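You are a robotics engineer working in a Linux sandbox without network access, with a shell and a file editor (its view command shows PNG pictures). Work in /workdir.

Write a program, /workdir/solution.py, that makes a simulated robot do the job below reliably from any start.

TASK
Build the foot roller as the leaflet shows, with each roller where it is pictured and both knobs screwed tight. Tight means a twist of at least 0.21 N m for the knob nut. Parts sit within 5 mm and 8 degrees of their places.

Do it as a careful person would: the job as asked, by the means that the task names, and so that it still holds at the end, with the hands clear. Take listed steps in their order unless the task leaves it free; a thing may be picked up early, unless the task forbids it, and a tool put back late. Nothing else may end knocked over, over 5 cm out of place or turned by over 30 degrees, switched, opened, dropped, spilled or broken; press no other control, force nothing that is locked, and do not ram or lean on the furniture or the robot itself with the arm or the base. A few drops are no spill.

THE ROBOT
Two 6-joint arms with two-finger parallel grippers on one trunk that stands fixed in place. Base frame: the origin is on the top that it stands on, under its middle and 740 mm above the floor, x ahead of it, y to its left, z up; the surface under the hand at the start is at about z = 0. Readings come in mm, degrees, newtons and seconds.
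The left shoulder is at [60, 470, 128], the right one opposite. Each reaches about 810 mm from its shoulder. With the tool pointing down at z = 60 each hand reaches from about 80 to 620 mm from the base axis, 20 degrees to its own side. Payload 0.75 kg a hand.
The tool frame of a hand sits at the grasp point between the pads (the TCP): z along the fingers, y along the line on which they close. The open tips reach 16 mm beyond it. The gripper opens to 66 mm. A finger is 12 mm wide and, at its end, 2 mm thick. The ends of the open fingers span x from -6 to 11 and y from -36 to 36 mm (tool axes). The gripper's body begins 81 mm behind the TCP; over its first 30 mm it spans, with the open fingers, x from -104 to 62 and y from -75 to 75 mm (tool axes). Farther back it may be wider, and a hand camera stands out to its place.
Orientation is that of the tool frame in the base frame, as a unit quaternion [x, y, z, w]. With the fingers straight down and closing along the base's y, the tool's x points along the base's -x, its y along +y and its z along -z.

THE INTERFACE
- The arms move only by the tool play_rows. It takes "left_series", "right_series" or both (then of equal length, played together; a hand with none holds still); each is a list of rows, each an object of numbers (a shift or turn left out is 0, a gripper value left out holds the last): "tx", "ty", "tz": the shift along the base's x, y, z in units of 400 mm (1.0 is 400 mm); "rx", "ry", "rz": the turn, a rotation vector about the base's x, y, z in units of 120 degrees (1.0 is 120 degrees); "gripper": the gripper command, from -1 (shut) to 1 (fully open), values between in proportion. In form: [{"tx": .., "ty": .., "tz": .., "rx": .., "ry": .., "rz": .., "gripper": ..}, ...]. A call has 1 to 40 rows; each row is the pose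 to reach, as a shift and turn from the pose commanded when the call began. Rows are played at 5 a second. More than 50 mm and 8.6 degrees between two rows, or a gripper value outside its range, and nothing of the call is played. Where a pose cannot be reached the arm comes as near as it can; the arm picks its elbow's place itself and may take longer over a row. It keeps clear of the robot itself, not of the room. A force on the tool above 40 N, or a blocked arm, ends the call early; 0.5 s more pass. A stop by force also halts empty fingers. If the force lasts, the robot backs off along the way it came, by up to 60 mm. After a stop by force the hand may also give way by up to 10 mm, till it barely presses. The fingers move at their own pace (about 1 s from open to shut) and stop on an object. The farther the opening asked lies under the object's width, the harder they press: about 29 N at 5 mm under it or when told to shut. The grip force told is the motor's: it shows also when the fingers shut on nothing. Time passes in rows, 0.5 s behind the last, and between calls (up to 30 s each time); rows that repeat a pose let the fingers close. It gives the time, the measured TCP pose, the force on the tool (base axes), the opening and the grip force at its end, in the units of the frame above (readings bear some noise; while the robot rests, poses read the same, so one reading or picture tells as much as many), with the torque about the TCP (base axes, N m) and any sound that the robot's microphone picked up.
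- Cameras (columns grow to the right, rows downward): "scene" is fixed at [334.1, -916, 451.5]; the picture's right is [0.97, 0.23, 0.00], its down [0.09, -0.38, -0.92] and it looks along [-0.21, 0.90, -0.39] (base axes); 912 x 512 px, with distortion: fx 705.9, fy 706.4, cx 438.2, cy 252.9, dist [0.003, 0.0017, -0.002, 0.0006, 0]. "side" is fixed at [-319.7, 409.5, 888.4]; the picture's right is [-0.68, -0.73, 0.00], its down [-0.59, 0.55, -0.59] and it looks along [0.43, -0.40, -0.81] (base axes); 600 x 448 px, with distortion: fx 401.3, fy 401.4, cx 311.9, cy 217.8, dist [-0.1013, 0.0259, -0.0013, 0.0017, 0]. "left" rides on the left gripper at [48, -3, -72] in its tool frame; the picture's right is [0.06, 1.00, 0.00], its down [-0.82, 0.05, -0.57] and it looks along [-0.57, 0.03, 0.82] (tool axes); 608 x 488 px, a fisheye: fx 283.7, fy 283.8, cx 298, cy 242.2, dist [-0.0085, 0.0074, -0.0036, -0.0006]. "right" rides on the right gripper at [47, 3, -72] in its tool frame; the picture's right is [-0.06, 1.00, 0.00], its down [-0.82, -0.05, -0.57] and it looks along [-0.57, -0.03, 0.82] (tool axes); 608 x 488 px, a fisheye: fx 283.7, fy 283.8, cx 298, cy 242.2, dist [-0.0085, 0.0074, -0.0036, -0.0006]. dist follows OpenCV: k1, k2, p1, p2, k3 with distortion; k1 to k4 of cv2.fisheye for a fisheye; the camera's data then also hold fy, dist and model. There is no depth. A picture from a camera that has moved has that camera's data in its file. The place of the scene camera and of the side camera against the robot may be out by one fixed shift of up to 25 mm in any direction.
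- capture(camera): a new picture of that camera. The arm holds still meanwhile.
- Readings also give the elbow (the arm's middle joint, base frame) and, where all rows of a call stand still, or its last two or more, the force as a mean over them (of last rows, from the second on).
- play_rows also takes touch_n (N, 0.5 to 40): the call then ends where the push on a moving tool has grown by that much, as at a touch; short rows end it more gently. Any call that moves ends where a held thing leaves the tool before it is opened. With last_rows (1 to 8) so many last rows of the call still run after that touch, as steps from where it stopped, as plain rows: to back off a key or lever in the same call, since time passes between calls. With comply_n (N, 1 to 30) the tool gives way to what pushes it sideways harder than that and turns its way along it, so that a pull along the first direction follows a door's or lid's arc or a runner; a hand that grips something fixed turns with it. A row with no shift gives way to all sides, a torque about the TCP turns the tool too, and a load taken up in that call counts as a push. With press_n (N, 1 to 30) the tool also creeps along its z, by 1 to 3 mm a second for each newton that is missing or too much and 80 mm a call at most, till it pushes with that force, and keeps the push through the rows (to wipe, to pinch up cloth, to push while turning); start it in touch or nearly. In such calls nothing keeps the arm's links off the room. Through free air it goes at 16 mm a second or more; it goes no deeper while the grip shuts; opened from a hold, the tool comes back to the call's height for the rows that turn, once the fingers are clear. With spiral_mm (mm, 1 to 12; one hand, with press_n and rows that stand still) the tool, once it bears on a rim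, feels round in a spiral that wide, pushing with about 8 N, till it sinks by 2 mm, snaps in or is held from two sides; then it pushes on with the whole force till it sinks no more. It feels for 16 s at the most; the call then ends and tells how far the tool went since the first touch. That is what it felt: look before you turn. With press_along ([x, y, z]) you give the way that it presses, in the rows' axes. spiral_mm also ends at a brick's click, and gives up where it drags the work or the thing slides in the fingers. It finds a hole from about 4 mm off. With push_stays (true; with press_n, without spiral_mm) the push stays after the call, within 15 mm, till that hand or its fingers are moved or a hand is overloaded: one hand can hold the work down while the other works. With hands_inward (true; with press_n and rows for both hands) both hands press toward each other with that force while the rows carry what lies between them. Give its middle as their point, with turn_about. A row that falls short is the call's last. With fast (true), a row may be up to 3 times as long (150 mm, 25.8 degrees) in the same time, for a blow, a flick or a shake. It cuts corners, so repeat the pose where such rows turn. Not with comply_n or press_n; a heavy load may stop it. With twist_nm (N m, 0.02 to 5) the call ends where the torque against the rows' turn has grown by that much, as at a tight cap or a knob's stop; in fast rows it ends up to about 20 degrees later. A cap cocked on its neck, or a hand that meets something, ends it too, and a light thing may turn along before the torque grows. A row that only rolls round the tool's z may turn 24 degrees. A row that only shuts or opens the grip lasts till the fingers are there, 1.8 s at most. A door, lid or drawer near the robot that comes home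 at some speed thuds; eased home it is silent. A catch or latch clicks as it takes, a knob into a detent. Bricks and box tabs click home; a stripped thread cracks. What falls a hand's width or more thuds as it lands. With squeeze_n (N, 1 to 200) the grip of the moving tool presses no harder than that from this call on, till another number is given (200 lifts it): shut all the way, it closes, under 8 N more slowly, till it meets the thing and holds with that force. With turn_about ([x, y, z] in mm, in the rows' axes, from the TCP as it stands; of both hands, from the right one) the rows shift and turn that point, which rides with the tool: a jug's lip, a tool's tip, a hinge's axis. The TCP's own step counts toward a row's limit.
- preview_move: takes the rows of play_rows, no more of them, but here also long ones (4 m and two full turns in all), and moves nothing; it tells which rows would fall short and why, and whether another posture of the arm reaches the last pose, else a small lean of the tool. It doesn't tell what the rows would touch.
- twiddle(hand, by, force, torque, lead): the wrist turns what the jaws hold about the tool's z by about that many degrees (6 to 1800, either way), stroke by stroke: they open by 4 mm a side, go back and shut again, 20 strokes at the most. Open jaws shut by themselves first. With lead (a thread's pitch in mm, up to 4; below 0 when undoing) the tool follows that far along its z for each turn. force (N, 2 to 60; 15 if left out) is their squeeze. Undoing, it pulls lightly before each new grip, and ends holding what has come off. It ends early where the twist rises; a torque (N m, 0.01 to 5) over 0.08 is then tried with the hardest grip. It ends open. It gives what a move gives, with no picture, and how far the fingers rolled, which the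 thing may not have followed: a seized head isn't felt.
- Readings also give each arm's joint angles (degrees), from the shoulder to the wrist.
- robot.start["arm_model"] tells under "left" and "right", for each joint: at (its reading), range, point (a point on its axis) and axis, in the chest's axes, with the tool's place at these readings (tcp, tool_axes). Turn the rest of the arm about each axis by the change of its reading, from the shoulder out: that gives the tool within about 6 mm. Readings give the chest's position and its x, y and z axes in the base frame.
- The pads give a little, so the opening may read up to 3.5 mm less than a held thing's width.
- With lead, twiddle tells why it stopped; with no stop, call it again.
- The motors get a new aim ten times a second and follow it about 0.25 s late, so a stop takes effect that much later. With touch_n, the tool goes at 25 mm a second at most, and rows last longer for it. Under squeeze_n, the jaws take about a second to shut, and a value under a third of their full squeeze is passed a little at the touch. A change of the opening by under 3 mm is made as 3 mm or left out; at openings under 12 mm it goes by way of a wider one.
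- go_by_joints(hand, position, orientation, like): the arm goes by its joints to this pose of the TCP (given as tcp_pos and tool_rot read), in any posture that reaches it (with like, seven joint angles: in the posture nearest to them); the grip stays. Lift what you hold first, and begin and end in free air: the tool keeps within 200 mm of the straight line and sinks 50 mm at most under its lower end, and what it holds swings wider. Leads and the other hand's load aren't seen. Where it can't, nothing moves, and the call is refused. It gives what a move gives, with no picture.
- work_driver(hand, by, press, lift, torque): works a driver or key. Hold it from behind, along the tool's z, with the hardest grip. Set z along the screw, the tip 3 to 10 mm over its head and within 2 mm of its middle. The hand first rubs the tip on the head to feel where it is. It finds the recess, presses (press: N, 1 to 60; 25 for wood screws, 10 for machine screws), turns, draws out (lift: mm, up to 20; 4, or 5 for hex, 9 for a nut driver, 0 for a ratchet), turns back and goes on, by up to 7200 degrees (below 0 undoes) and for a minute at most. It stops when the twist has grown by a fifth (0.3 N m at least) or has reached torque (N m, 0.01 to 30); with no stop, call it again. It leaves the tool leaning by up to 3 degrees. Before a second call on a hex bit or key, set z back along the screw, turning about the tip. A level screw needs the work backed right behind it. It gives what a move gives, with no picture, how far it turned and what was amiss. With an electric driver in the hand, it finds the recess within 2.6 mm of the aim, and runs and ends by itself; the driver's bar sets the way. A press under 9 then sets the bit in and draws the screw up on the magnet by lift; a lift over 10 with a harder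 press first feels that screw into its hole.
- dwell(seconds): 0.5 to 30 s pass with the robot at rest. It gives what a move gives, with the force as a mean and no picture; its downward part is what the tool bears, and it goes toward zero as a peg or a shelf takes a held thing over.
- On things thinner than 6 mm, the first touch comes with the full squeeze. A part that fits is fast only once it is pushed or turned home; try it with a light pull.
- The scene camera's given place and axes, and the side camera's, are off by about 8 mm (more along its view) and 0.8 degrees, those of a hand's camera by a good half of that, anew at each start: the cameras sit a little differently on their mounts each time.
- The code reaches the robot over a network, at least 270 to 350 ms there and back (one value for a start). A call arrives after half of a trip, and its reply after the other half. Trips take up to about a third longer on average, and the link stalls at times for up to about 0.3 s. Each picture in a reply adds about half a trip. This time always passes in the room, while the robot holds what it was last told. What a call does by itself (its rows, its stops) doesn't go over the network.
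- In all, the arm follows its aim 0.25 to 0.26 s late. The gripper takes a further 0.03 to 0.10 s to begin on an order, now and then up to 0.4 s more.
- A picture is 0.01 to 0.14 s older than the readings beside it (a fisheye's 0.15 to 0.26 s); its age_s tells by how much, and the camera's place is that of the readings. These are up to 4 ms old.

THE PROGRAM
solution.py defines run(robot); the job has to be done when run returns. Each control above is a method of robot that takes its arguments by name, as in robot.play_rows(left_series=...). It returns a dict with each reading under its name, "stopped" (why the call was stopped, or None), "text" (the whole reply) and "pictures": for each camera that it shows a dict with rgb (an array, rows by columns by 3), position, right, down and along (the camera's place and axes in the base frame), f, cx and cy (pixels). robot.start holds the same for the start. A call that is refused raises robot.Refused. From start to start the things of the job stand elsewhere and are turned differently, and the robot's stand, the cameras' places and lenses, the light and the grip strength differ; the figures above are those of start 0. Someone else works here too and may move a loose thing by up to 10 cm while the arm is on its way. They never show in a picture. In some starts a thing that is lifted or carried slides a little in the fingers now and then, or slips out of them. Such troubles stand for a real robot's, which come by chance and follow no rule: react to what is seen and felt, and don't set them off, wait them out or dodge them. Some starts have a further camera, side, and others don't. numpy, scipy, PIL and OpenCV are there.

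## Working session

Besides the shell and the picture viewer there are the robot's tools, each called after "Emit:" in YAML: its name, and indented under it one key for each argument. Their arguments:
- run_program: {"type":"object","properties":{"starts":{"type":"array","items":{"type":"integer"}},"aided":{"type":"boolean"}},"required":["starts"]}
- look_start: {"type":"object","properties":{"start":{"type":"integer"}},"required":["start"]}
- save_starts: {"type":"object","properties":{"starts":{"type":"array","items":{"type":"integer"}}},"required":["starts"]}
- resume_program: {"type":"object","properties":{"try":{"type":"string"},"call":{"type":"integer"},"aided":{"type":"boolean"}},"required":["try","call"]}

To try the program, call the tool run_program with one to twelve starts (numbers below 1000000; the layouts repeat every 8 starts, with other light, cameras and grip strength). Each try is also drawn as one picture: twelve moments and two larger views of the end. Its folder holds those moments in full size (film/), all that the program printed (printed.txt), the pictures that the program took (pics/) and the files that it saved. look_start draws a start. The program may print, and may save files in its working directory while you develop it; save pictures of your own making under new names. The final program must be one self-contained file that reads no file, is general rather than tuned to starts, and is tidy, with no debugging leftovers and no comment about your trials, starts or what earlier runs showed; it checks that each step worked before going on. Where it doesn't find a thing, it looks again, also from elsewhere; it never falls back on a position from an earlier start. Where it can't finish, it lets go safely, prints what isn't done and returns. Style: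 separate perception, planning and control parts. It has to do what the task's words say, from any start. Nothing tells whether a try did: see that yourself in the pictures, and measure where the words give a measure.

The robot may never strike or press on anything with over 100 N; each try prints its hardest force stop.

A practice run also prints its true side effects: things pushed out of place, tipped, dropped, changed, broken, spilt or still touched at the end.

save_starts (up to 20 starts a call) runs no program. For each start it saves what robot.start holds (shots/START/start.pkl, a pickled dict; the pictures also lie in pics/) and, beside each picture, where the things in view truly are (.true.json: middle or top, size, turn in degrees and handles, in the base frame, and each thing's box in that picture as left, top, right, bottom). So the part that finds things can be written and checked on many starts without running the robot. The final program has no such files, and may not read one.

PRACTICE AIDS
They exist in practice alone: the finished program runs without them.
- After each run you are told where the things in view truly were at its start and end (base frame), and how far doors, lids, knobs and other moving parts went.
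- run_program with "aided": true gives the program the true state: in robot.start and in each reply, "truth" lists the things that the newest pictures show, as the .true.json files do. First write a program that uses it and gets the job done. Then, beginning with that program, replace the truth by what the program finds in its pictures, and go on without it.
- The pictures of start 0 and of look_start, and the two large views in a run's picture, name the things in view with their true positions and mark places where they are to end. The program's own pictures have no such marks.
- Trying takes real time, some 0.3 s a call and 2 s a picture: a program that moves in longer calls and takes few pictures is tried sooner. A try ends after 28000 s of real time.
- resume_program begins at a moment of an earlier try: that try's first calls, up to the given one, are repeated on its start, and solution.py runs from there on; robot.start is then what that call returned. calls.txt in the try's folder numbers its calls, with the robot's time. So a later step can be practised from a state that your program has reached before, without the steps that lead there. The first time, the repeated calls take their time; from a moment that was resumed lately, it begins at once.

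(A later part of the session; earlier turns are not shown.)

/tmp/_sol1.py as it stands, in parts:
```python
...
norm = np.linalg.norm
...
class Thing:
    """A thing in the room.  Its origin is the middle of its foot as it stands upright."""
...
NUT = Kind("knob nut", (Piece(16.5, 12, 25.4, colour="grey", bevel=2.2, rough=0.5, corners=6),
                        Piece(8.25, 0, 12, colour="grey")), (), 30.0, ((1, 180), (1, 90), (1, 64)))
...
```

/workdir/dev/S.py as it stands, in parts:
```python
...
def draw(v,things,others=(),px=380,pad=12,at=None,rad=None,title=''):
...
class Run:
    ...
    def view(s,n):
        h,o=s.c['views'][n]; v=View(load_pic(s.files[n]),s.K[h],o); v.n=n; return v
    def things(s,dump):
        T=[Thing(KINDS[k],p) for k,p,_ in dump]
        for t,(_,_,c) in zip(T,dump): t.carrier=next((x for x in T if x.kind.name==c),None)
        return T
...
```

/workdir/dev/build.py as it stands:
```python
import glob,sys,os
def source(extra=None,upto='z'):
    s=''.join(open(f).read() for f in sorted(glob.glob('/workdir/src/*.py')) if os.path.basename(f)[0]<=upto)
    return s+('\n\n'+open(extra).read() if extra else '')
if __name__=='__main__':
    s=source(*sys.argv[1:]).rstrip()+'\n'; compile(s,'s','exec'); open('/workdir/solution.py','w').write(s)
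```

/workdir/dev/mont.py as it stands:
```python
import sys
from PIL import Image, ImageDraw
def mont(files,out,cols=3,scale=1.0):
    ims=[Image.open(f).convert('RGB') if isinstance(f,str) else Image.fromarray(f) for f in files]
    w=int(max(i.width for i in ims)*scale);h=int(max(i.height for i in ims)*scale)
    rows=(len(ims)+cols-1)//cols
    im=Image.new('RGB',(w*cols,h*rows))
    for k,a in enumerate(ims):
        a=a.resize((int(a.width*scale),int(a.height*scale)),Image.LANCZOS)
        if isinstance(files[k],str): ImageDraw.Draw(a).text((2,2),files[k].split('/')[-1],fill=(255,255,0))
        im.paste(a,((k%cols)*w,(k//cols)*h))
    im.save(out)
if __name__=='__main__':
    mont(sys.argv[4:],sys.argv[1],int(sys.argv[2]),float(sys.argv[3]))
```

View /tmp/a.png

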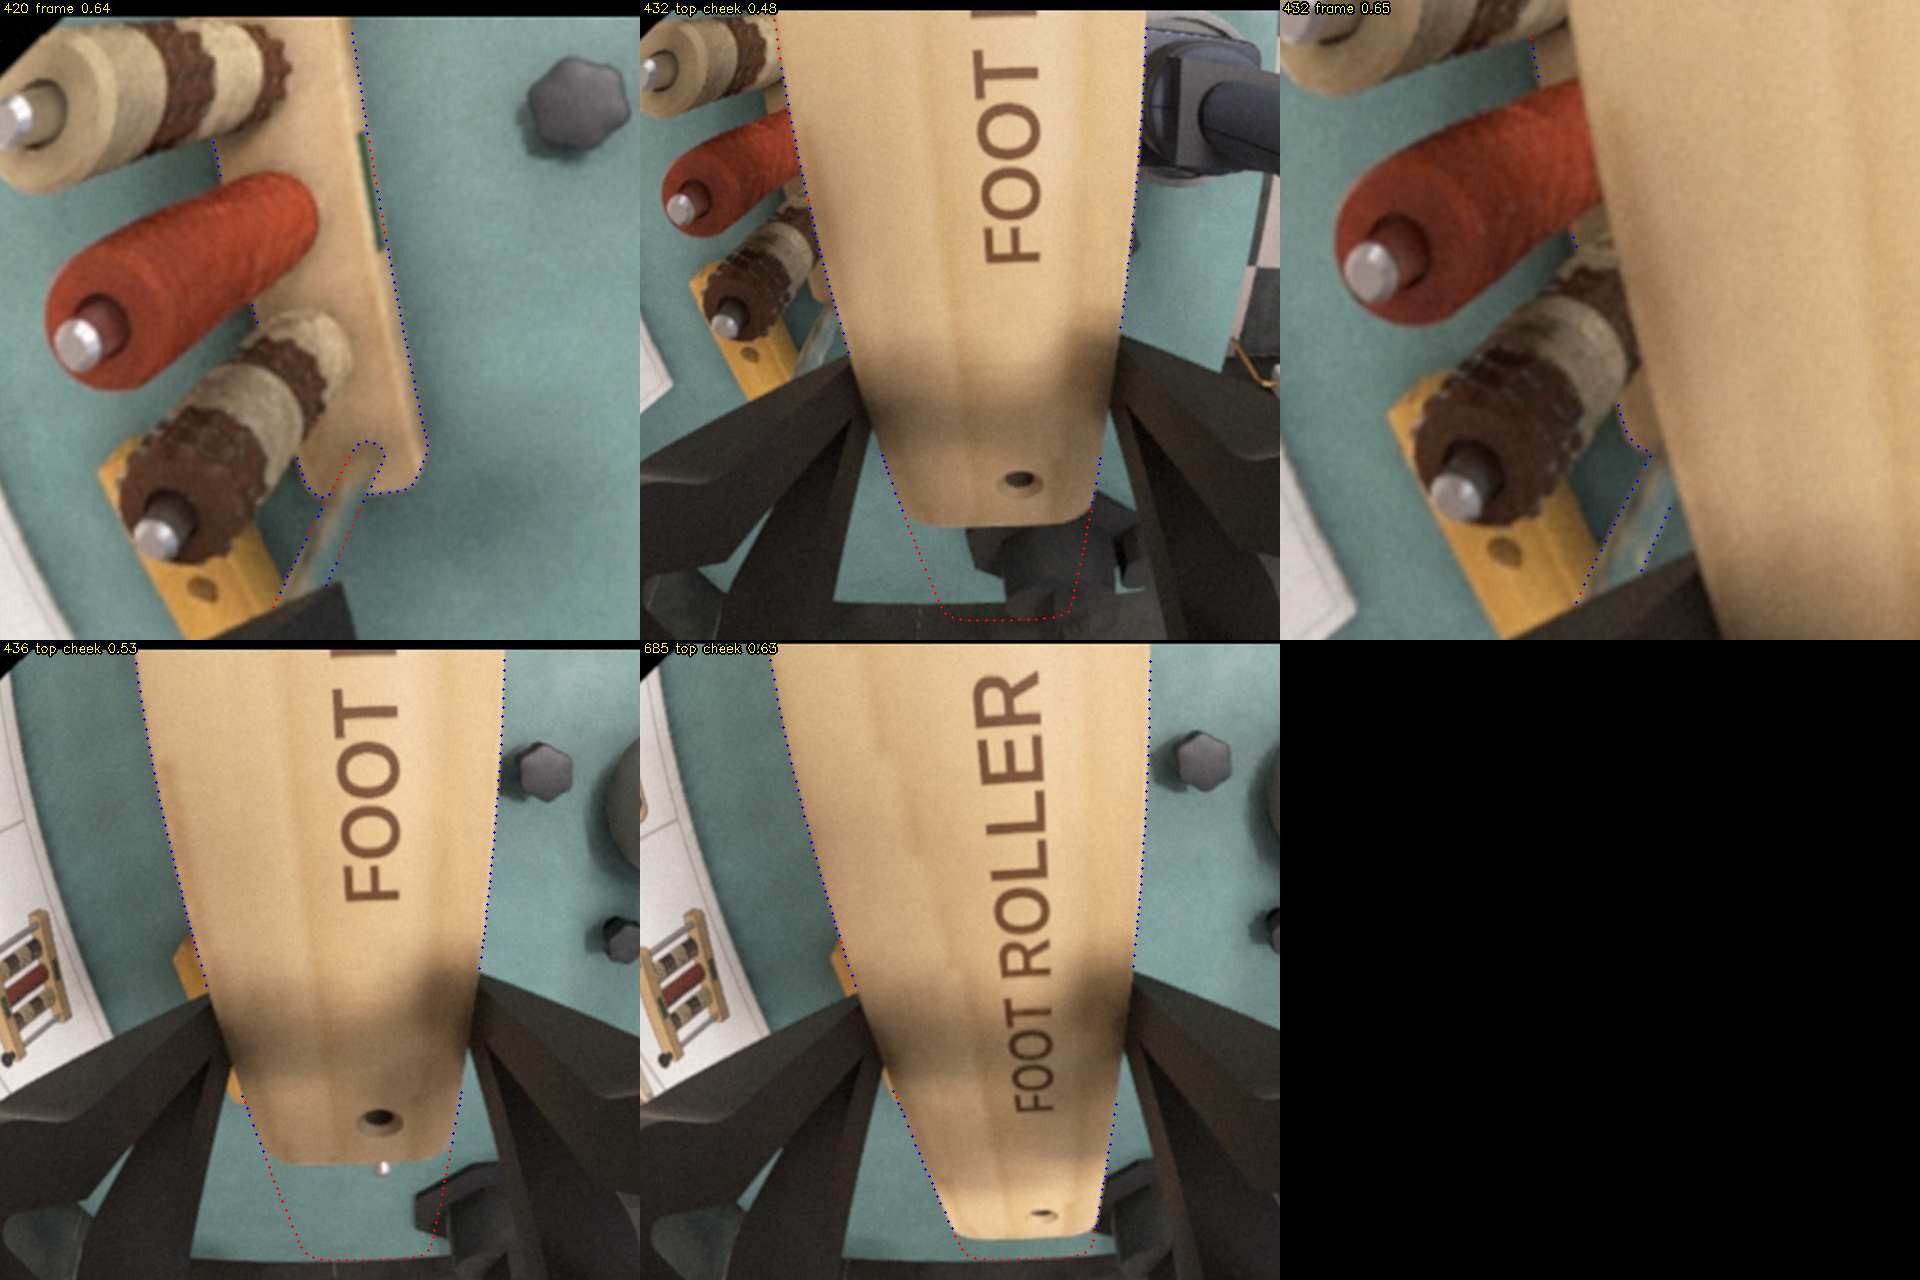

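```bash
cd /workdir/dev; cat > t143.py <<'E'
from S import *
R=Run('025_start143')
ims=[]
for f in R.fits:
    if f['n'] in (423,425,430) and f['kind'] in('top cheek',):
        sc=R.things(f['scene']); t=next(x for x in sc if x.kind.name==f['kind']); 
        v=R.view(f['views'][0][0]); t.pose=f['pose']
        ims.append(draw(v,[t],sc,px=480,title=f"{f['n']} {f['kind']} {f['support']:.2f}"))
L=[f for f in R.fits if f['kind']=='top cheek' and f['n']>660]
for f in L[:5]:
        sc=R.things(f['scene']); t=next(x for x in sc if x.kind.name==f['kind']); 
        v=R.view(f['views'][0][0]); t.pose=f['pose']
        ims.append(draw(v,[t],sc,px=480,title=f"{f['n']} {f['tag']} {f['support']:.2f}"))
mont(ims[:8],'/tmp/a.png',4)
E
python3 t143.py; cd ../runs/025_start143; awk '/^#66[0-9]/{f=1} f' out.txt | cut -c1-150 | grep -v "move miss" | head -50
```

```text
#660 1618s    track frame ok 0.69/545 [200.5   4.6   2.1 -91.9   0.0] d [-0.4  0.0  0.0] 
#660 1618s    track_seated axle ok 0.72/46 [207.6 -47.4   7.0 -91.9   0.1] d [-0.0 -0.0 -0.0] 
#663 1631s    track frame ok 0.70/459 [201.0   4.6   2.1 -91.8   0.0] d [ 0.6 -0.1  0.0] 
#663 1631s    track_seated axle ok 0.75/47 [209.8   4.3   6.9 -91.8   0.2] d [-0.0  0.0 -0.0] 
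#665 1635s    track frame ok 0.70/516 [200.7   4.8   2.1 -91.8   0.0] d [-0.4  0.2  0.0] 
#665 1635s    track_seated axle ok 0.73/47 [211.2  56.3   6.9 -91.8   0.1] d [-0.0  0.0 -0.0] 
#669 1649s    track frame ok 0.64/490 [200.9   5.0   2.1 -91.9   0.0] d [0.3 0.2 0.0] 
#669 1649s  close_on top cheek right [ 105.3 -201.9   21.3  -83.6  170.0] cost 3.0
#672 1655s    track top cheek ok 0.65/151 [ 105.2 -201.5    1.8  -83.4    0.0] d [-0.1  0.4  0.5] 
#674 1658s    track top cheek ok 0.64/191 [ 105.1 -201.4    1.8  -83.4    0.0] d [-0.1  0.1  0.1] 
#676 1663s    settle True 1 [ 0.4 -0.7 -0.2] [-0.4  0.3  0.0] F [-1.6  1.0  1.4]
#677 1665s    grip 47.5 28.0
#680 1671s    track_held top cheek ok 0.59/130 [ 105.7 -204.7  185.0  -83.7    0.5] d [-0.5  0.1 -0.0] 
#682 1676s    track_held top cheek ok 0.57/130 [102.1  38.9 198.9 -91.8   0.2] d [-0.0 -0.2 -0.1] 
#682 1676s    track frame ok 0.70/244 [200.5   4.6   2.1 -91.6   0.0] d [-0.4 -0.3  0.0] 
#682 1676s  line_up 0.0 (0, 0)
#685 1682s    track_held top cheek ok 0.63/130 [200.8   4.9 173.6 -91.6   0.2] d [0.0 0.4 0.0] 
#689 1695s    track_held top cheek ok 0.61/119 [200.5   2.3 153.5 -92.1   7.0] d [-0.1 -2.6  0.2] 
#689 1695s    highest hole 163.2
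#693 1702s    track_held top cheek ok 0.59/119 [101.7  38.2 200.8 -91.8   0.3] d [-0.0 -0.2 -0.0] 
#693 1702s    track frame ok 0.73/194 [200.3   5.5   2.1 -91.6   0.0] d [-0.5  0.7  0.0] 
#693 1702s  line_up 0.0 (0, 0)
#698 1712s    settle True 3 [ 0.1  0.7 -1.8] [-0.2 -0.1  0.1] F [ 1.4  3.1 -1.1]
#699 1712s    track_held top cheek ok 0.63/119 [200.8   4.3 173.9 -91.9   0.3] d [ 0.0 -0.1  0.0] 
#703 1725s    track_held top cheek ok 0.63/108 [200.7   3.7 156.0 -91.9   5.7] d [ 0.0 -1.7  0.3] 
#703 1725s    highest hole 163.4
#707 1732s    track_held top cheek ok 0.60/107 [102.5  37.8 201.5 -91.8   0.3] d [-0.0 -0.1 -0.0] 
#707 1732s    track frame ok 0.71/141 [200.3   7.5   2.1 -91.9   0.0] d [-0.4  2.4  0.0] 
#707 1732s  line_up 0.0 (0, 2.5)
#710 1738s    track_held top cheek ok 0.63/107 [201.1   8.5 173.3 -92.0   0.1] d [-0.0 -0.0 -0.0] 
#714 1752s    track_held top cheek ok 0.63/104 [200.4   9.7 165.3 -91.5   0.4] d [-0.0 -0.5  0.2] 
#714 1752s    highest hole 163.2
#718 1758s    track_held top cheek ok 0.59/104 [101.2  39.0 200.6 -91.7   0.2] d [ 0.0 -0.1 -0.0] 
#718 1758s    track frame ok 0.69/139 [199.9   7.5   2.1 -92.1   0.0] d [-0.7  1.8  0.0] 
#718 1758s  line_up 0.0 (0, -2.5)
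#723 1768s    settle True 3 [-0.2  0.4  0.9] [-0.1 -0.3  0.0] F [ 0.9  1.3 -2.0]
#724 1768s    track_held top cheek ok 0.63/104 [200.5   3.5 171.6 -91.9   0.4] d [0.0 0.1 0.0] 
#728 1781s    track_held top cheek ok 0.58/84 [199.1  -1.0 151.9 -91.9   8.8] d [-0.1 -4.5  0.3] 
#728 1781s    highest hole 164.7
#732 1789s    track_held top cheek ok 0.60/83 [100.1  35.6 201.6 -91.6   0.8] d [-0.1 -3.8 -0.0] 
#732 1789s    track frame ok 0.67/48 [200.8   7.3   2.1 -91.3   0.0] d [0.4 1.2 0.0] 
#732 1789s  line_up 0.0 (2.5, 0)
#738 1800s    settle True 4 [-0.4 -0.2  1.1] [-0.1 -0.2 -0.0] F [-0.2 -1.3 -1.1]
#739 1800s    track_held top cheek ok 0.63/82 [203.2   4.8 171.1 -91.7   0.3] d [-0.1 -1.8  0.0] 
#741 1803s    settle True 2 [-0.1 -0.4  1.3] [-0.9 -0.2 -0.1] F [-0.8 -0.7 -0.2]
#742 1803s    track_held top cheek ok 0.65/81 [203.2   5.0 170.9 -91.7   0.8] d [-0.0 -1.5  0.0] 
#744 1806s    settle True 2 [ 0.1 -0.6  0.9] [-0.4 -0.7 -0.0] F [-2.3 -2.6 -1.9]
#745 1806s    track_held top cheek ok 0.66/83 [202.8   5.7 171.6 -91.7   0.8] d [-0.0 -1.4  0.0] 
#749 1820s    track_held top cheek ok 0.68/78 [204.0   7.5 164.8 -91.8   0.3] d [-0.1 -1.8  0.7] 
#749 1820s    highest hole 163.1
```

View /tmp/a.png

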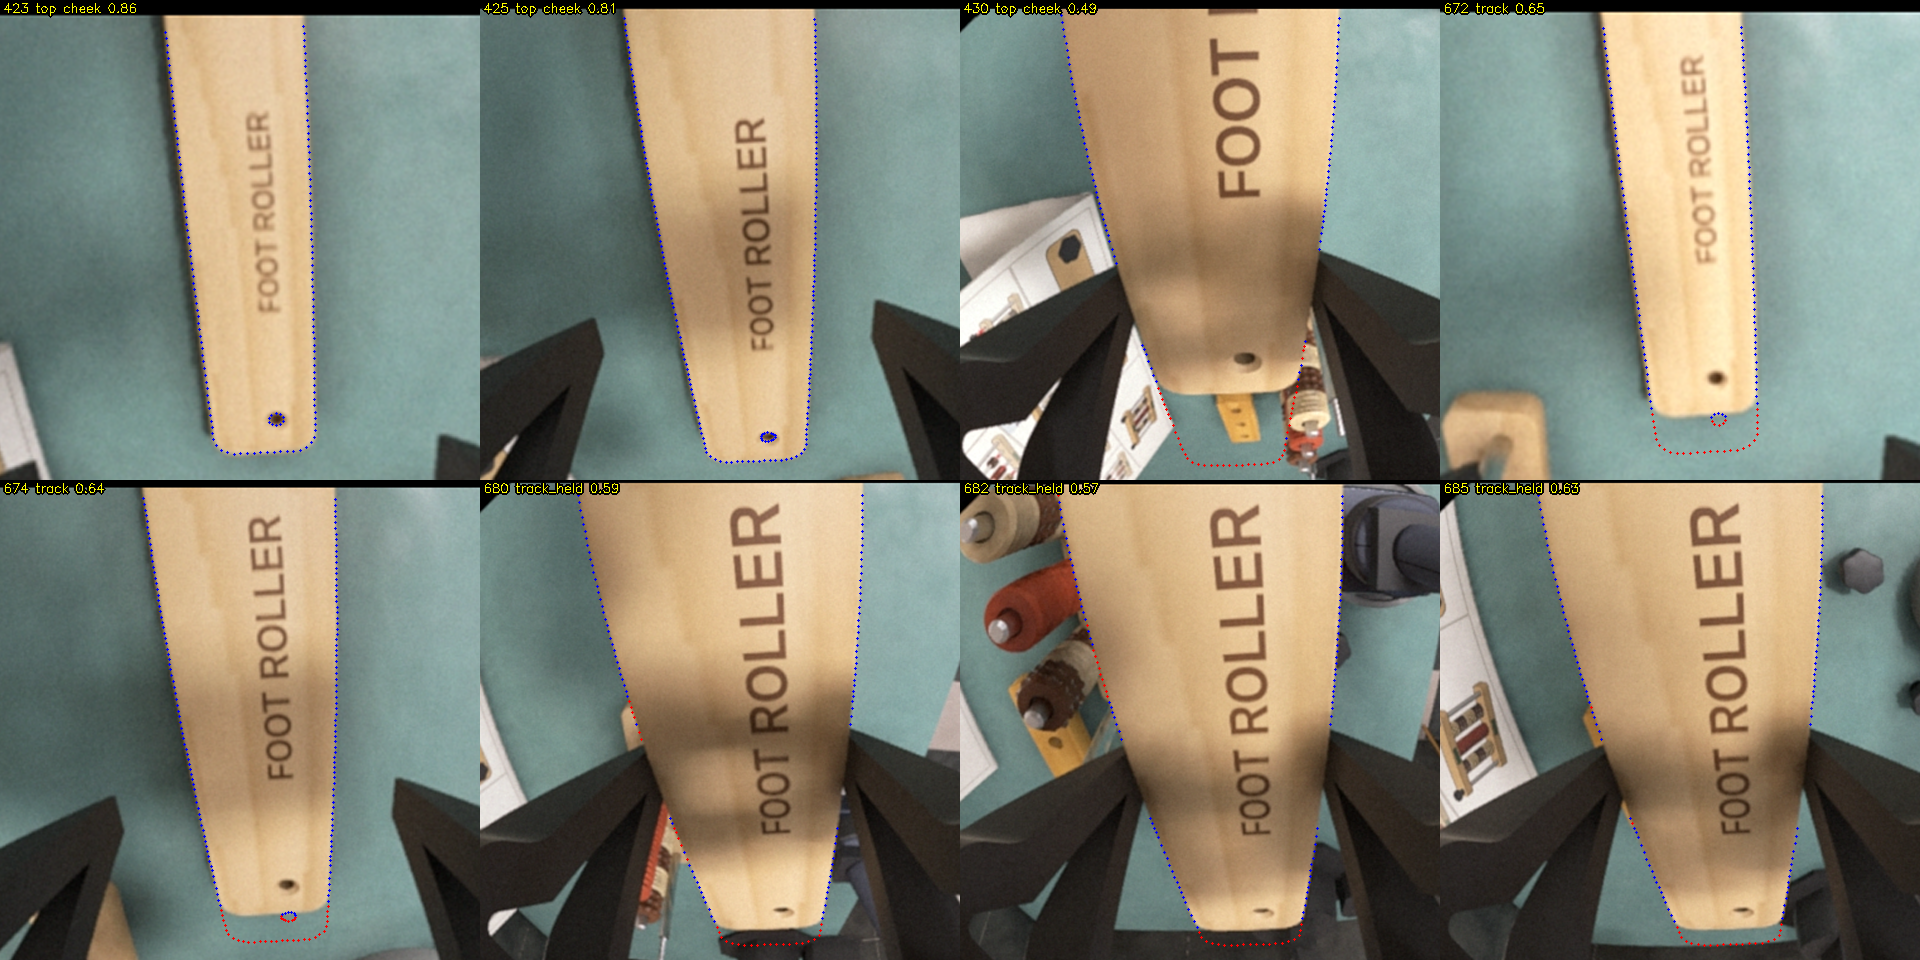

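```bash
cd /workdir/runs/025_start136; awk '/FILL left knob/{f=1} f' out.txt | cut -c1-160 | grep -v " roll \|play_rows" | head -62
```

```text
#448 968s FILL left knob nut
#448 968s  close_on knob nut left [ 85.4 125.0  21.3  95.7 172.0] cost 0.0
#452 981s    track knob nut ok 0.60/39 [  85.1  124.2    0.2 -115.5    0.0] d [-0.4 -0.9 -0.1] 
#454 985s    track knob nut ok 0.63/84 [  85.6  123.6    0.0 -114.5    0.0] d [ 0.5 -0.5 -0.2] 
#456 989s    settle True 1 [ 0.7 -0.3 -0.1] [ 0.0 -0.6  0.4] F [0.2 0.9 1.8]
#457 990s    grip 29.4 32.0
#460 996s    track_held knob nut ok 0.77/62 [  84.6  124.8  186.7 -114.9    0.1] d [ 0.2 -0.1  2.5] 
#462 1000s    track_held knob nut ok 0.61/62 [186.6  57.4 180.6 -96.7   0.3] d [ 0.3 -0.2 -0.3] 
#462 1000s    track frame ok 0.62/153 [172.6 -21.2   0.6 -96.3   0.0] d [ 0.4 -1.1  0.0] 
#462 1000s  line_up 0.0 (0, 0)
#465 1005s    settle True 1 [0.4 0.2 0.5] [ 0.1 -0.1  0.2] F [ 0.0 -0.1 -0.4]
#466 1005s    track_held knob nut ok 0.78/63 [176.5  76.1 170.5 -96.6   0.2] d [-0.2  0.4  0.4] 
#467 1008s    move miss [-0.0 -0.4  0.9 -0.1  0.1  0.2] F [-0.2  0.0  6.8] foot [177.2  75.1 158.0] 
#468 1008s    track_held knob nut ok 0.72/63 [177.7  75.3 158.0 -96.1   0.1] d [-0.0 -0.0  0.1] 
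#472 1014s    track_seated knob nut ok 0.73/88 [178.6  74.6 157.4 -95.1   0.0] d [ 1.4 -1.0 -0.2] 
#472 1014s    track frame ok 0.62/202 [173.6 -22.2   0.6 -96.9   0.0] d [ 1.0 -1.0  0.0] 
#472 1014s  close_on top cheek right [ 164.0 -101.6  147.6  -96.9  145.0] cost 0.0
#476 1027s    track frame ok 0.76/185 [172.7 -22.5   0.6 -97.3   0.0] d [-0.9 -0.3  0.0] 
#478 1030s    track frame ok 0.73/246 [172.8 -22.3   0.6 -97.3   0.0] d [0.1 0.2 0.0] 
#480 1036s    grip 47.4 32.2
#480 1036s  close_on knob nut left [180.4  73.4 178.4 174.0 180.0] cost 0.1
#483 1042s    track frame ok 0.61/225 [172.9 -21.0   0.6 -97.2   0.0] d [0.1 1.3 0.0] 
#483 1042s    track_seated knob nut ok 0.78/60 [179.0  75.2 156.5 -35.0   0.0] d [-1.5  0.5 -0.8] 
#485 1045s    track frame ok 0.52/247 [173.3 -20.9   0.6 -97.2   0.0] d [0.5 0.1 0.0] 
#485 1045s    track_seated knob nut ok 0.68/83 [179.0  75.1 156.8 -34.5   0.0] d [-0.4 -0.1  0.3] 
#487 1050s    grip 30.4 31.8
#488 1052s    move miss [0.0 0.0 1.0 0.0 0.0 0.0] F [-1.0  1.1 10.0] foot  
#492 1060s    settle True 1 [-0.6 -0.3 -0.3] [ 0.4 -0.2 -0.4] F [ 0.0 -0.7 -0.9]
#497 1068s    settle True 1 [ 0.8  0.1 -0.8] [ 0.6 -0.3 -0.2] F [-0.6  1.4  0.3]
#515 1105s    move miss [ 0.1 -0.0  0.9 -0.1  0.0 -0.0] F [-1.1  2.5 13.8] foot  
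#519 1113s    settle True 1 [-0.4 -0.6 -0.5] [-0.3 -0.4 -0.1] F [-1.5  3.8 -1.1]
#541 1154s    move miss [-0.0 -0.0  0.9 -0.1 -0.1 -0.1] F [-0.1  0.4 13.9] foot  
#545 1162s    settle True 1 [-1.0  0.8 -0.3] [ 0.2 -0.2  0.1] F [ 0.4 -1.8 -0.2]
#554 1179s    settle True 1 [-0.6  1.1 -0.7] [ 0.3  0.0 -0.3] F [ 0.4 -0.2  0.0]
#567 1205s    settle True 1 [-1.1  0.5  0.0] [ 0.1 -0.1  0.1] F [ 0.1 -1.6 -0.4]
#569 1208s    move miss [-0.0  0.1  0.9 -0.4 -0.1  0.1] F [ 1.2 -4.7  4.4] foot  
#576 1218s  TIGHT 0.55
#580 1223s    track_seated knob nut ok 0.66/90 [178.7  75.3 151.7 -51.0   0.0] d [-0.3  0.2 -5.0] 
#586 1237s FILL right knob nut
#586 1237s  close_on knob nut left [ 49.4 201.5  21.0 104.6 156.0] cost 5.2
#590 1250s    track knob nut ok 0.68/40 [  50.2  206.6   -0.1 -106.6    0.0] d [ 0.7  5.1 -0.1] 
#592 1253s    track knob nut ok 0.63/88 [  50.2  205.8    0.0 -108.5    0.0] d [ 0.1 -0.8  0.2] 
#593 1255s    settle True 1 [ 0.2 -0.9 -0.0] [ 0.2  0.1 -0.2] F [-1.6 -2.5 -0.8]
#595 1259s    settle True 1 [0.0 0.4 0.2] [-0.3 -0.3 -0.3] F [-0.3 -0.1  1.1]
#596 1260s    grip 30.1 32.0
#599 1267s    track_held knob nut ok 0.68/77 [  50.1  206.6  183.9 -108.3    0.6] d [ 0.3 -0.3  0.1] 
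#601 1272s    track_held knob nut ok 0.70/77 [ 158.9 -137.4  182.3 -112.2    0.4] d [ 0.1  0.0 -0.0] 
#601 1272s    track frame ok 0.65/96 [172.6 -21.0   0.6 -98.0   0.0] d [-0.7 -0.1  0.0] 
#601 1272s  line_up 345.0 (0, 0)
#605 1279s    settle True 2 [0.4 0.0 0.1] [-0.1  0.1  0.5] F [ 1.4 -5.9  1.2]
#606 1279s    track_held knob nut ok 0.55/77 [ 152.6 -115.8  170.5 -113.5    0.3] d [-0.0  0.0  0.0] 
#607 1283s    move miss [-0.1 -0.7  1.6 -0.1  0.2 -0.1] F [ 0.0 -6.8  0.9] foot [ 152.9 -116.7  158.7] 
#608 1283s    track_held knob nut ok 0.55/77 [ 152.6 -116.7  158.6 -113.1    0.2] d [-0.0  0.1  0.1] 
#613 1291s    track_seated knob nut FAIL 0.13/90 [ 153.1 -115.9  157.6  -98.0    0.0] d [-0.3 -0.7 -4.9] 
#613 1291s    track frame ok 0.64/124 [172.2 -20.9   0.6 -97.6   0.0] d [-0.4  0.1  0.0] 
#615 1295s    track_seated knob nut FAIL 0.13/54 [ 153.4 -116.0  157.6  -97.6    0.0] d [-1.1 -0.4  0.0] 
#615 1295s    track frame ok 0.62/462 [171.7 -21.3   0.6 -97.6   0.0] d [-0.5 -0.4  0.0] 
#615 1295s TROUBLE the right knob nut is not seen at its place
#615 1295s  SEARCH [112.0 -14.8 232.0]
#627 1329s   STOCK [] missing ['knob nut']
#642 1372s   STOCK [] missing ['knob nut']
#669 1455s   STOCK [] missing ['knob nut']
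```

```bash
cd /workdir/dev; cat evalnut.py; cat ed.py; python3 evalnut.py 2>&1 | tail -70
```

```text
from S import *
np.set_printoptions(precision=1)
rows=[]
for d in sorted(sum((glob.glob(f'/workdir/runs/{p}*') for p in sys.argv[1:]),[])):
    R=Run(d); M=R.c['moves']
    for f in R.fits:
        if f['tag']=='track_held' and f['kind']=='knob nut' and 150<f['pose'][2,3]<163:
            fr=[p for a,p,_ in f['scene'] if a=='frame'][0]; l=apply(inv(fr),f['pose'][:3,3]); off=l[:2]-(np.sign(l[0])*96.7,-6.1)
            if norm(off)>8: continue
            i=max(j for j,m in enumerate(M) if m[0]<f['n']); k=R.K[M[i][1]]; P=[k.tool(M[j][5]) for j in range(i,i+4)]
            s=next(g for g in R.fits if g['n']>f['n'] and g['tag']=='track_seated')
            lean=np.degrees(np.arcsin(P[0][2,0]))
            rows.append((d[-12:],f['n'],np.r_[norm(off),l[2],M[i][6][2],M[i][8],norm((P[2]-P[0])[:2,3]),(P[2]-P[0])[2,3],lean,f['support']*10,s['support']*10,s['pose'][2,3]-fr[2,3],apply(inv(P[0]),f['pose'][:3,3]+(0,0,21))]))
A=np.array([r[2] for r in rows]); print(len(A),'off z Fz opening dxy dz lean heldfit seatfit seatz grip'); print(np.percentile(A,[0,10,50,90,100],axis=0))
for r in rows:
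    if '136' in r[0] or abs(r[2][6])>20 or r[2][1]>159.3: print(*r)
import glob
def ed(key,*pairs):
    f=glob.glob(f'/workdir/src/*{key}*.py'); assert len(f)==1,f
    s=open(f[0]).read()
    for a,b in zip(pairs[::2],pairs[1::2]):
        assert s.count(a)==1,(s.count(a),a); s=s.replace(a,b)
    open(f[0],'w').write(s)
0 off z Fz opening dxy dz lean heldfit seatfit seatz grip
Traceback (most recent call last):
  File "/workdir/dev/evalnut.py", line 14, in <module>
    A=np.array([r[2] for r in rows]); print(len(A),'off z Fz opening dxy dz lean heldfit seatfit seatz grip'); print(np.percentile(A,[0,10,50,90,100],axis=0))
                                                                                                                     ~~~~~~~~~~~~~^^^^^^^^^^^^^^^^^^^^^^^^^^^
IndexError: index -1 is out of bounds for axis 0 with size 0
```

```bash
cd /workdir/dev; python3 evalnut.py 018 020 025 2>&1 | tail -22; cat > t136.py <<'E'
from S import *
R=Run('025_start136')
ims=[]
for f in R.fits:
    if f['n'] in (466,468,606,608,613,615) and f['kind']=='knob nut':
        sc=R.things(f['scene']); t=Thing(NUT,f['pose']); sc=[x for x in sc if not (x.kind is NUT and norm(x.foot-t.foot)<30)]
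        v=R.view(f['views'][0][0])
        ims.append(draw(v,[t],sc,px=420,at=t.middle,rad=110 if f['n']<610 else 80,title=f"{f['n']} {f['tag']} {f['support']:.2f}"))
mont(ims[:6],'/tmp/a.png',3)
E
python3 t136.py
```

```text
62 off z Fz opening dxy dz lean heldfit seatfit seatz grip
[[  0.1 155.9  -0.5  28.8   0.   -2.3 -44.7   3.    1.3 154.6  -3.7  -0.2  -4.1]
 [  0.2 156.2   0.9  29.4   0.1  -1.6 -16.1   5.5   6.1 155.2  -0.8   0.   -2.6]
 [  0.7 157.1   8.1  30.2   0.3  -0.6  -7.4   7.    7.6 156.    0.3   0.5  -1.3]
 [  1.4 157.8  12.5  30.4   0.8  -0.    0.4   7.9   8.3 157.    1.2   0.9   0.6]
 [  2.1 158.6  14.1  30.5   1.4   0.4  10.2   8.3   8.7 157.4   1.8   1.2   2.2]]
020_start120 645 [  0.3 157.1   9.4  29.6   0.7  -2.2 -25.    5.    6.7 157.2  -1.1   0.7  -1.3]
020_start123 730 [  1.5 158.3   1.7  30.4   1.4  -0.6 -44.7   4.3   6.7 156.7  -3.7   1.    0.2]
025_start136 468 [  0.5 157.4   6.8  29.4   0.3  -0.   -7.8   7.2   7.3 156.8  -0.7   0.8  -2.5]
025_start136 608 [  0.9 158.    0.9  29.9   0.5   0.4 -24.2   5.5   1.3 157.   -0.1  -0.2  -0.3]
025_start140 680 [  0.2 157.1   1.2  30.1   0.1  -1.1 -24.7   5.6   7.  155.6  -1.1   0.5   0.5]
```

View /tmp/a.png

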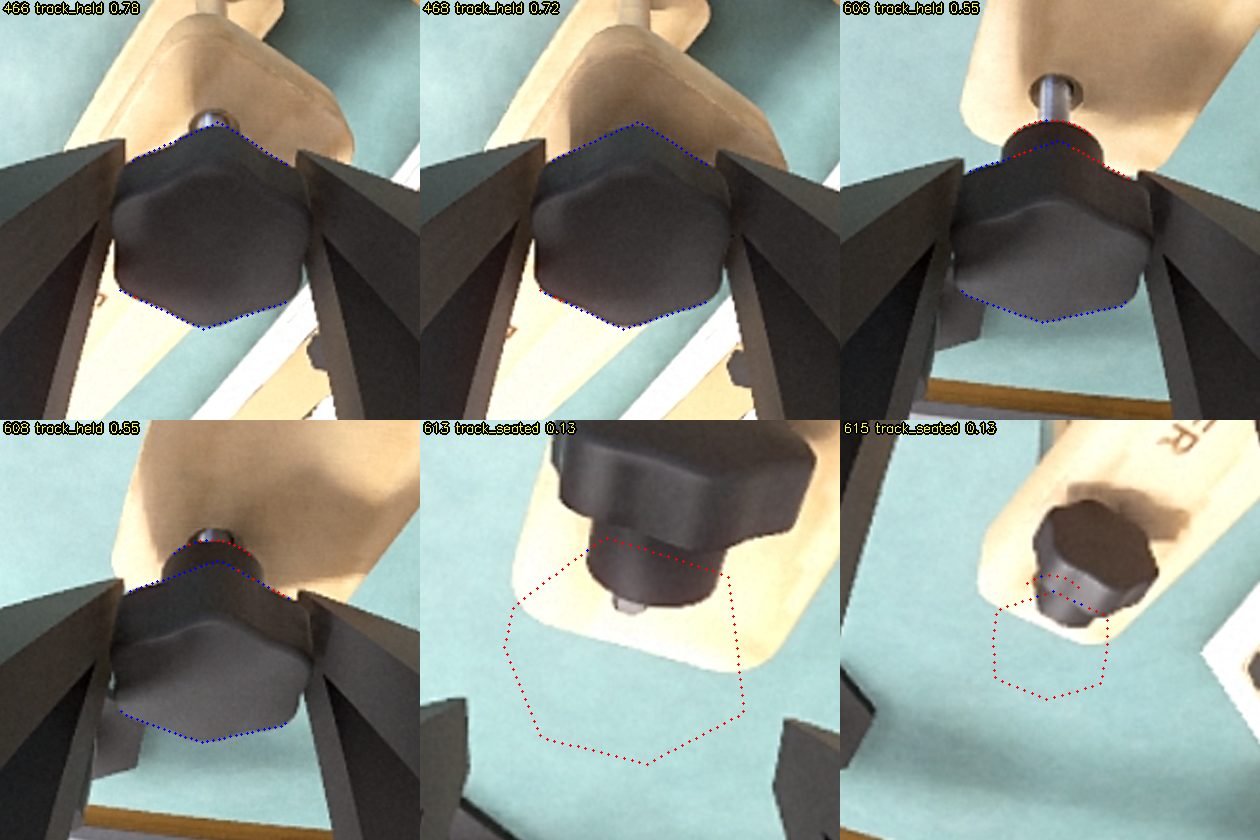

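```bash
cd /workdir; sed -n 76,112p src/f_find.py; cat src/h_plan.py
```

```text
        return self.levels[z]

    def guesses(self, kind, rest, count, taken, around=None):
        """Poses at which a patch of the kind's colour has the shape of its main piece."""
        piece = kind.pieces[0]
        corners = apply(rest, piece.points)
        level = 7.5 if kind is LEAFLET else corners[:, 2].mean()
        share = self.colours(1.7 * level)[piece.colour].astype(np.float32)
        size = int(norm(corners[:, :2], axis=1).max() / CELL) + 5
        patch = np.dstack([*np.mgrid[-size:size + 1, -size:size + 1] * CELL, np.full((2 * size + 1,) * 2, level)])
        is_round = piece.core == (0, 0) and abs(rest[2, 2]) > 0.9
        yaws = [0.0] if is_round else np.linspace(0, 180, 6 + size // 2, endpoint=False)
        scores = []
        for yaw in yaws:
            solid = Solids([Thing(Kind("", (piece,)), turn(2, yaw) @ rest)])
            distance = solid.distance(patch.reshape(-1, 3)).reshape(patch.shape[:2])
            inside, ring = distance < 1.5, (distance > 5) & (distance < 11)
            scores.append(cv2.filter2D(share, -1, inside / inside.sum() - ring / ring.sum()))
        best = np.max(scores, axis=0)
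        peaks = np.argwhere((best == ndimage.maximum_filter(best, 9)) & (best > 0.12))
        poses = []
        for i, j in sorted(peaks, key=lambda peak: -best[tuple(peak)]):
            spot = np.r_[self.grid[i, j], level]
            if len(poses) == count:
                break
            if ((around is None or norm(spot[:2] - around[0][:2]) < around[1])
                    and not (taken and Solids(taken).distance(spot[None])[0] < 4)):
                poses.append(standing(*spot[:2], yaws[np.argmax([s[i, j] for s in scores])]))
        flips = (0,) if is_round or kind in (*ROUND, RACK) else (0, 180)
        return [pose @ turn(2, flip) @ rest for pose in poses for flip in flips]

    def find(self, kinds, known, fallen=False):
        """Things of these kinds that are not known yet, the best borne out first."""
        found = []
        for kind, wanted in kinds.items():
            for tumble in ((0, 0),) * (kind is not AXLE) + kind.tumbles * fallen:
                for pose in self.guesses(kind, resting(kind, *tumble), wanted + 3, known):
# ======================================================================================
# Planning: clearance and routes
# ======================================================================================

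FULL_OPENING = 66.0
LONGEST_SPAN = 594.0
FOREARM_RADIUS = 48.0
ABOVE_ALL = STUD_TOP + 22

POLE_FOOT = Kind("pole", (Piece(54, 0, 48), Piece(40, 48, 105)))
POLE_TUBE = Kind("pole", (Piece(27, 0, 700),))
ARM_BASE = Kind("base", (Piece(105, -30, 6), Piece(68, 0, 86), Piece(10, 0, 68, (-130, 0), (55, 42))))
KEEP_OUT = Solids([Thing(Kind("zone", (Piece(119, -200, -42),)), np.eye(4))])  # the arm's own guard
GRIPPER = Kind("gripper", (Piece(4, -45, 16, core=(12, 34)), Piece(11, -102, -45, core=(15, 65)),
                           Piece(14, -137, -95, (-65, 0), (27, 10)), Piece(16, -98, -66, (51, 0)),
                           Piece(40, -250, -102)))
TURRET = Solids([Thing(Kind("turret", (Piece(20, -45, 24, core=(2, 34)),)), np.eye(4))])
UPPER_LINK = Solids([Thing(Kind("link", (Piece(20, 0, 70, core=(0, 34)), Piece(18, 70, 300, core=(0, 6)))),
                           np.eye(4))])


class Trouble(Exception):
    """A step did not work as planned."""


def gripper_balls(opening):
    """Balls (x, y, z, radius) that fill the gripper, in tool axes."""
    rail = itertools.product((-15, 0, 15), np.linspace(-65, 65, 11), [-91], [11])
    bracket = itertools.product((-92, -74, -56, -38), (-10, 10), (-109, -123), [14])
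    balls = [*rail, *bracket, (51, 0, -82, 16), *((0, 0, z, 40) for z in (-135, -165, -195, -215))]
    for z in (14.5, 10, 4, -3, -11, -20, -29, -38, -50, -62, -74):
        half, thick = (np.interp(-z, (-16, 40, 50), sizes) for sizes in ((6, 21, 24), (2, 19, 44)))
        radius = min(thick / 2, 10)
        for x in np.linspace(radius - half, half - radius, 3):
            for y in np.linspace(radius, thick - radius, 3 if thick > 20 else 1):
                balls += [(x, side * (opening / 2 + y), z, radius) for side in (-1, 1)]
    return np.array(balls, float)


def skin_balls(kind):
    """Small balls over the surface of a thing, in its own axes."""
    balls = []
    for piece in kind.pieces:
        ring = piece.points[piece.corners:2 * piece.corners, :2]
        ring = np.r_[ring, ring[:1]]
        run = np.r_[0, np.cumsum(norm(np.diff(ring, axis=0), axis=1))]
        for stop in np.arange(0, run[-1], 9):
            for z in np.linspace(piece.low, piece.high, int((piece.high - piece.low) / 14) + 2):
                balls.append([*(np.interp(stop, run, c) for c in ring.T), z, 0.5])
    return np.array(balls)


class Room:
    """The room that one hand has among the things, with what it holds."""

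    def __init__(self, kinematics, things, opening, load=None, grip=None):
        self.kinematics = kinematics
        self.balls = gripper_balls(opening)
        self.own = len(self.balls)
        if load is not None:
            skin = skin_balls(load)
            self.balls = np.r_[self.balls, np.c_[apply(grip, skin[:, :3]), skin[:, 3]]]
        x, y, _ = kinematics.shoulder
        things = [thing for thing in things if thing.carrier is not kinematics]
        self.solids = Solids([*things, Thing(ARM_BASE, shift(x, y, 0)), Thing(ARM_BASE, shift(x, -y, 0)),
                              Thing(POLE_FOOT, np.eye(4)), Thing(POLE_TUBE, shift(0, 0, 90) @ turn(1, -20))])

    def span(self, q):
        return norm(self.kinematics.frames(q)[4][:3, 3] - self.kinematics.shoulder)

    def joints(self, pose):
        """Joint angles for a pose that is well within reach, else None."""
        q = self.kinematics.joints(pose, 2)
        if q is None or q[4] < 14 or np.any((q < JOINT_LOW + 3) | (q > JOINT_HIGH - 3)):
            return None
        return q if self.span(q) < LONGEST_SPAN else None

    def gap(self, q):
        """The least distance between the hand or the forearm and anything else."""
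        if q is None:
            return -np.inf
        frames = self.kinematics.frames(q)
        points = apply(frames[6] @ inv(self.kinematics.true_mount), self.balls[:, :3])
        as_read = apply(self.kinematics.read_tool(q), self.balls[:self.own, :3]) - self.kinematics.shoulder
        distance = np.min([self.solids.distance(points), 3 * points[:, 2] - 2 * self.balls[:, 3],
                           TURRET.distance(apply(inv(frames[1]), points)),
                           UPPER_LINK.distance(apply(inv(frames[1] @ turn(1, q[1])), points))], axis=0)
        distance[:self.own] = np.minimum(distance[:self.own], KEEP_OUT.distance(as_read))
        forearm = np.linspace(frames[2][:3, 3], frames[4][:3, 3], 16)[:-1]
        return min((distance - self.balls[:, 3]).min(), self.solids.distance(forearm).min() - FOREARM_RADIUS)

    def gap_at(self, pose):
        return self.gap(self.joints(pose))

    def highest(self, pose, rise):
        """The pose raised by so much, or by as much of it as the arm's reach and room allow."""
        least = min(self.gap_at(pose), 3.0)
        for height in np.r_[np.arange(10, rise, 10), rise]:
            if self.joints(raised(pose, height)) is None or self.gap_at(raised(pose, height)) < least - 1:
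                return raised(pose, max(height - 10, 0))
        return raised(pose, rise)

    def lifted(self, q, rise):
        """A posture that much higher, with the fingers leaning outward as far as reach demands."""
        pose = raised(self.kinematics.tool(q), rise)
        for lean in (0, 12, 24, 36):
            high = self.joints(moved(pose, np.r_[0, 0, 0, -lean * turn(2, q[0])[:3, 1]]))
            if high is not None:
                return high
        return None

    def route(self, start, goal, margin=16.0):
        """Postures from start to goal, with room all along the straight ways between them."""
        weights = np.array([7.0, 7.0, 6.0, 3.5, 3.5, 1.5])
        ends = [(q, min(self.gap(q), margin) - 1.5) for q in (start, goal)]

        def roomy(q):
            return self.gap(q) > min(margin, *(gap + 0.15 * norm((q - end) * weights) for end, gap in ends))

        def passable(a, b):
            return all(roomy(q) for q in np.linspace(a, b, int(norm((a - b) * weights) / 14) + 2))

        if passable(start, goal):
            return [start, goal]
        chance = np.random.default_rng(0)
        nodes = [self.lifted(q, rise) for q in np.linspace(start, goal, 4) for rise in (25, 60, 110, 170)]
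        nodes += [self.lifted(q + chance.normal(size=6) * 70 / weights, chance.uniform(0, 150))
                  for q in np.linspace(start, goal, 40)]
        nodes = np.array([start, goal] + [q for q in nodes if q is not None and roomy(q)])
        costs = norm((nodes[:, None] - nodes) * weights, axis=2) + 40
        costs[0, 1] = np.inf
        for _ in range(150):
            before = dijkstra(costs, indices=0, return_predecessors=True)[1]
            if before[1] < 0:
                break
            way = [1]
            while way[0]:
                way.insert(0, before[way[0]])
            barred = next(((a, b) for a, b in zip(way, way[1:]) if not passable(nodes[a], nodes[b])), None)
            if barred is None:
                return list(nodes[way])
            costs[barred] = np.inf
        raise Trouble("there is no free way for the hand")
```

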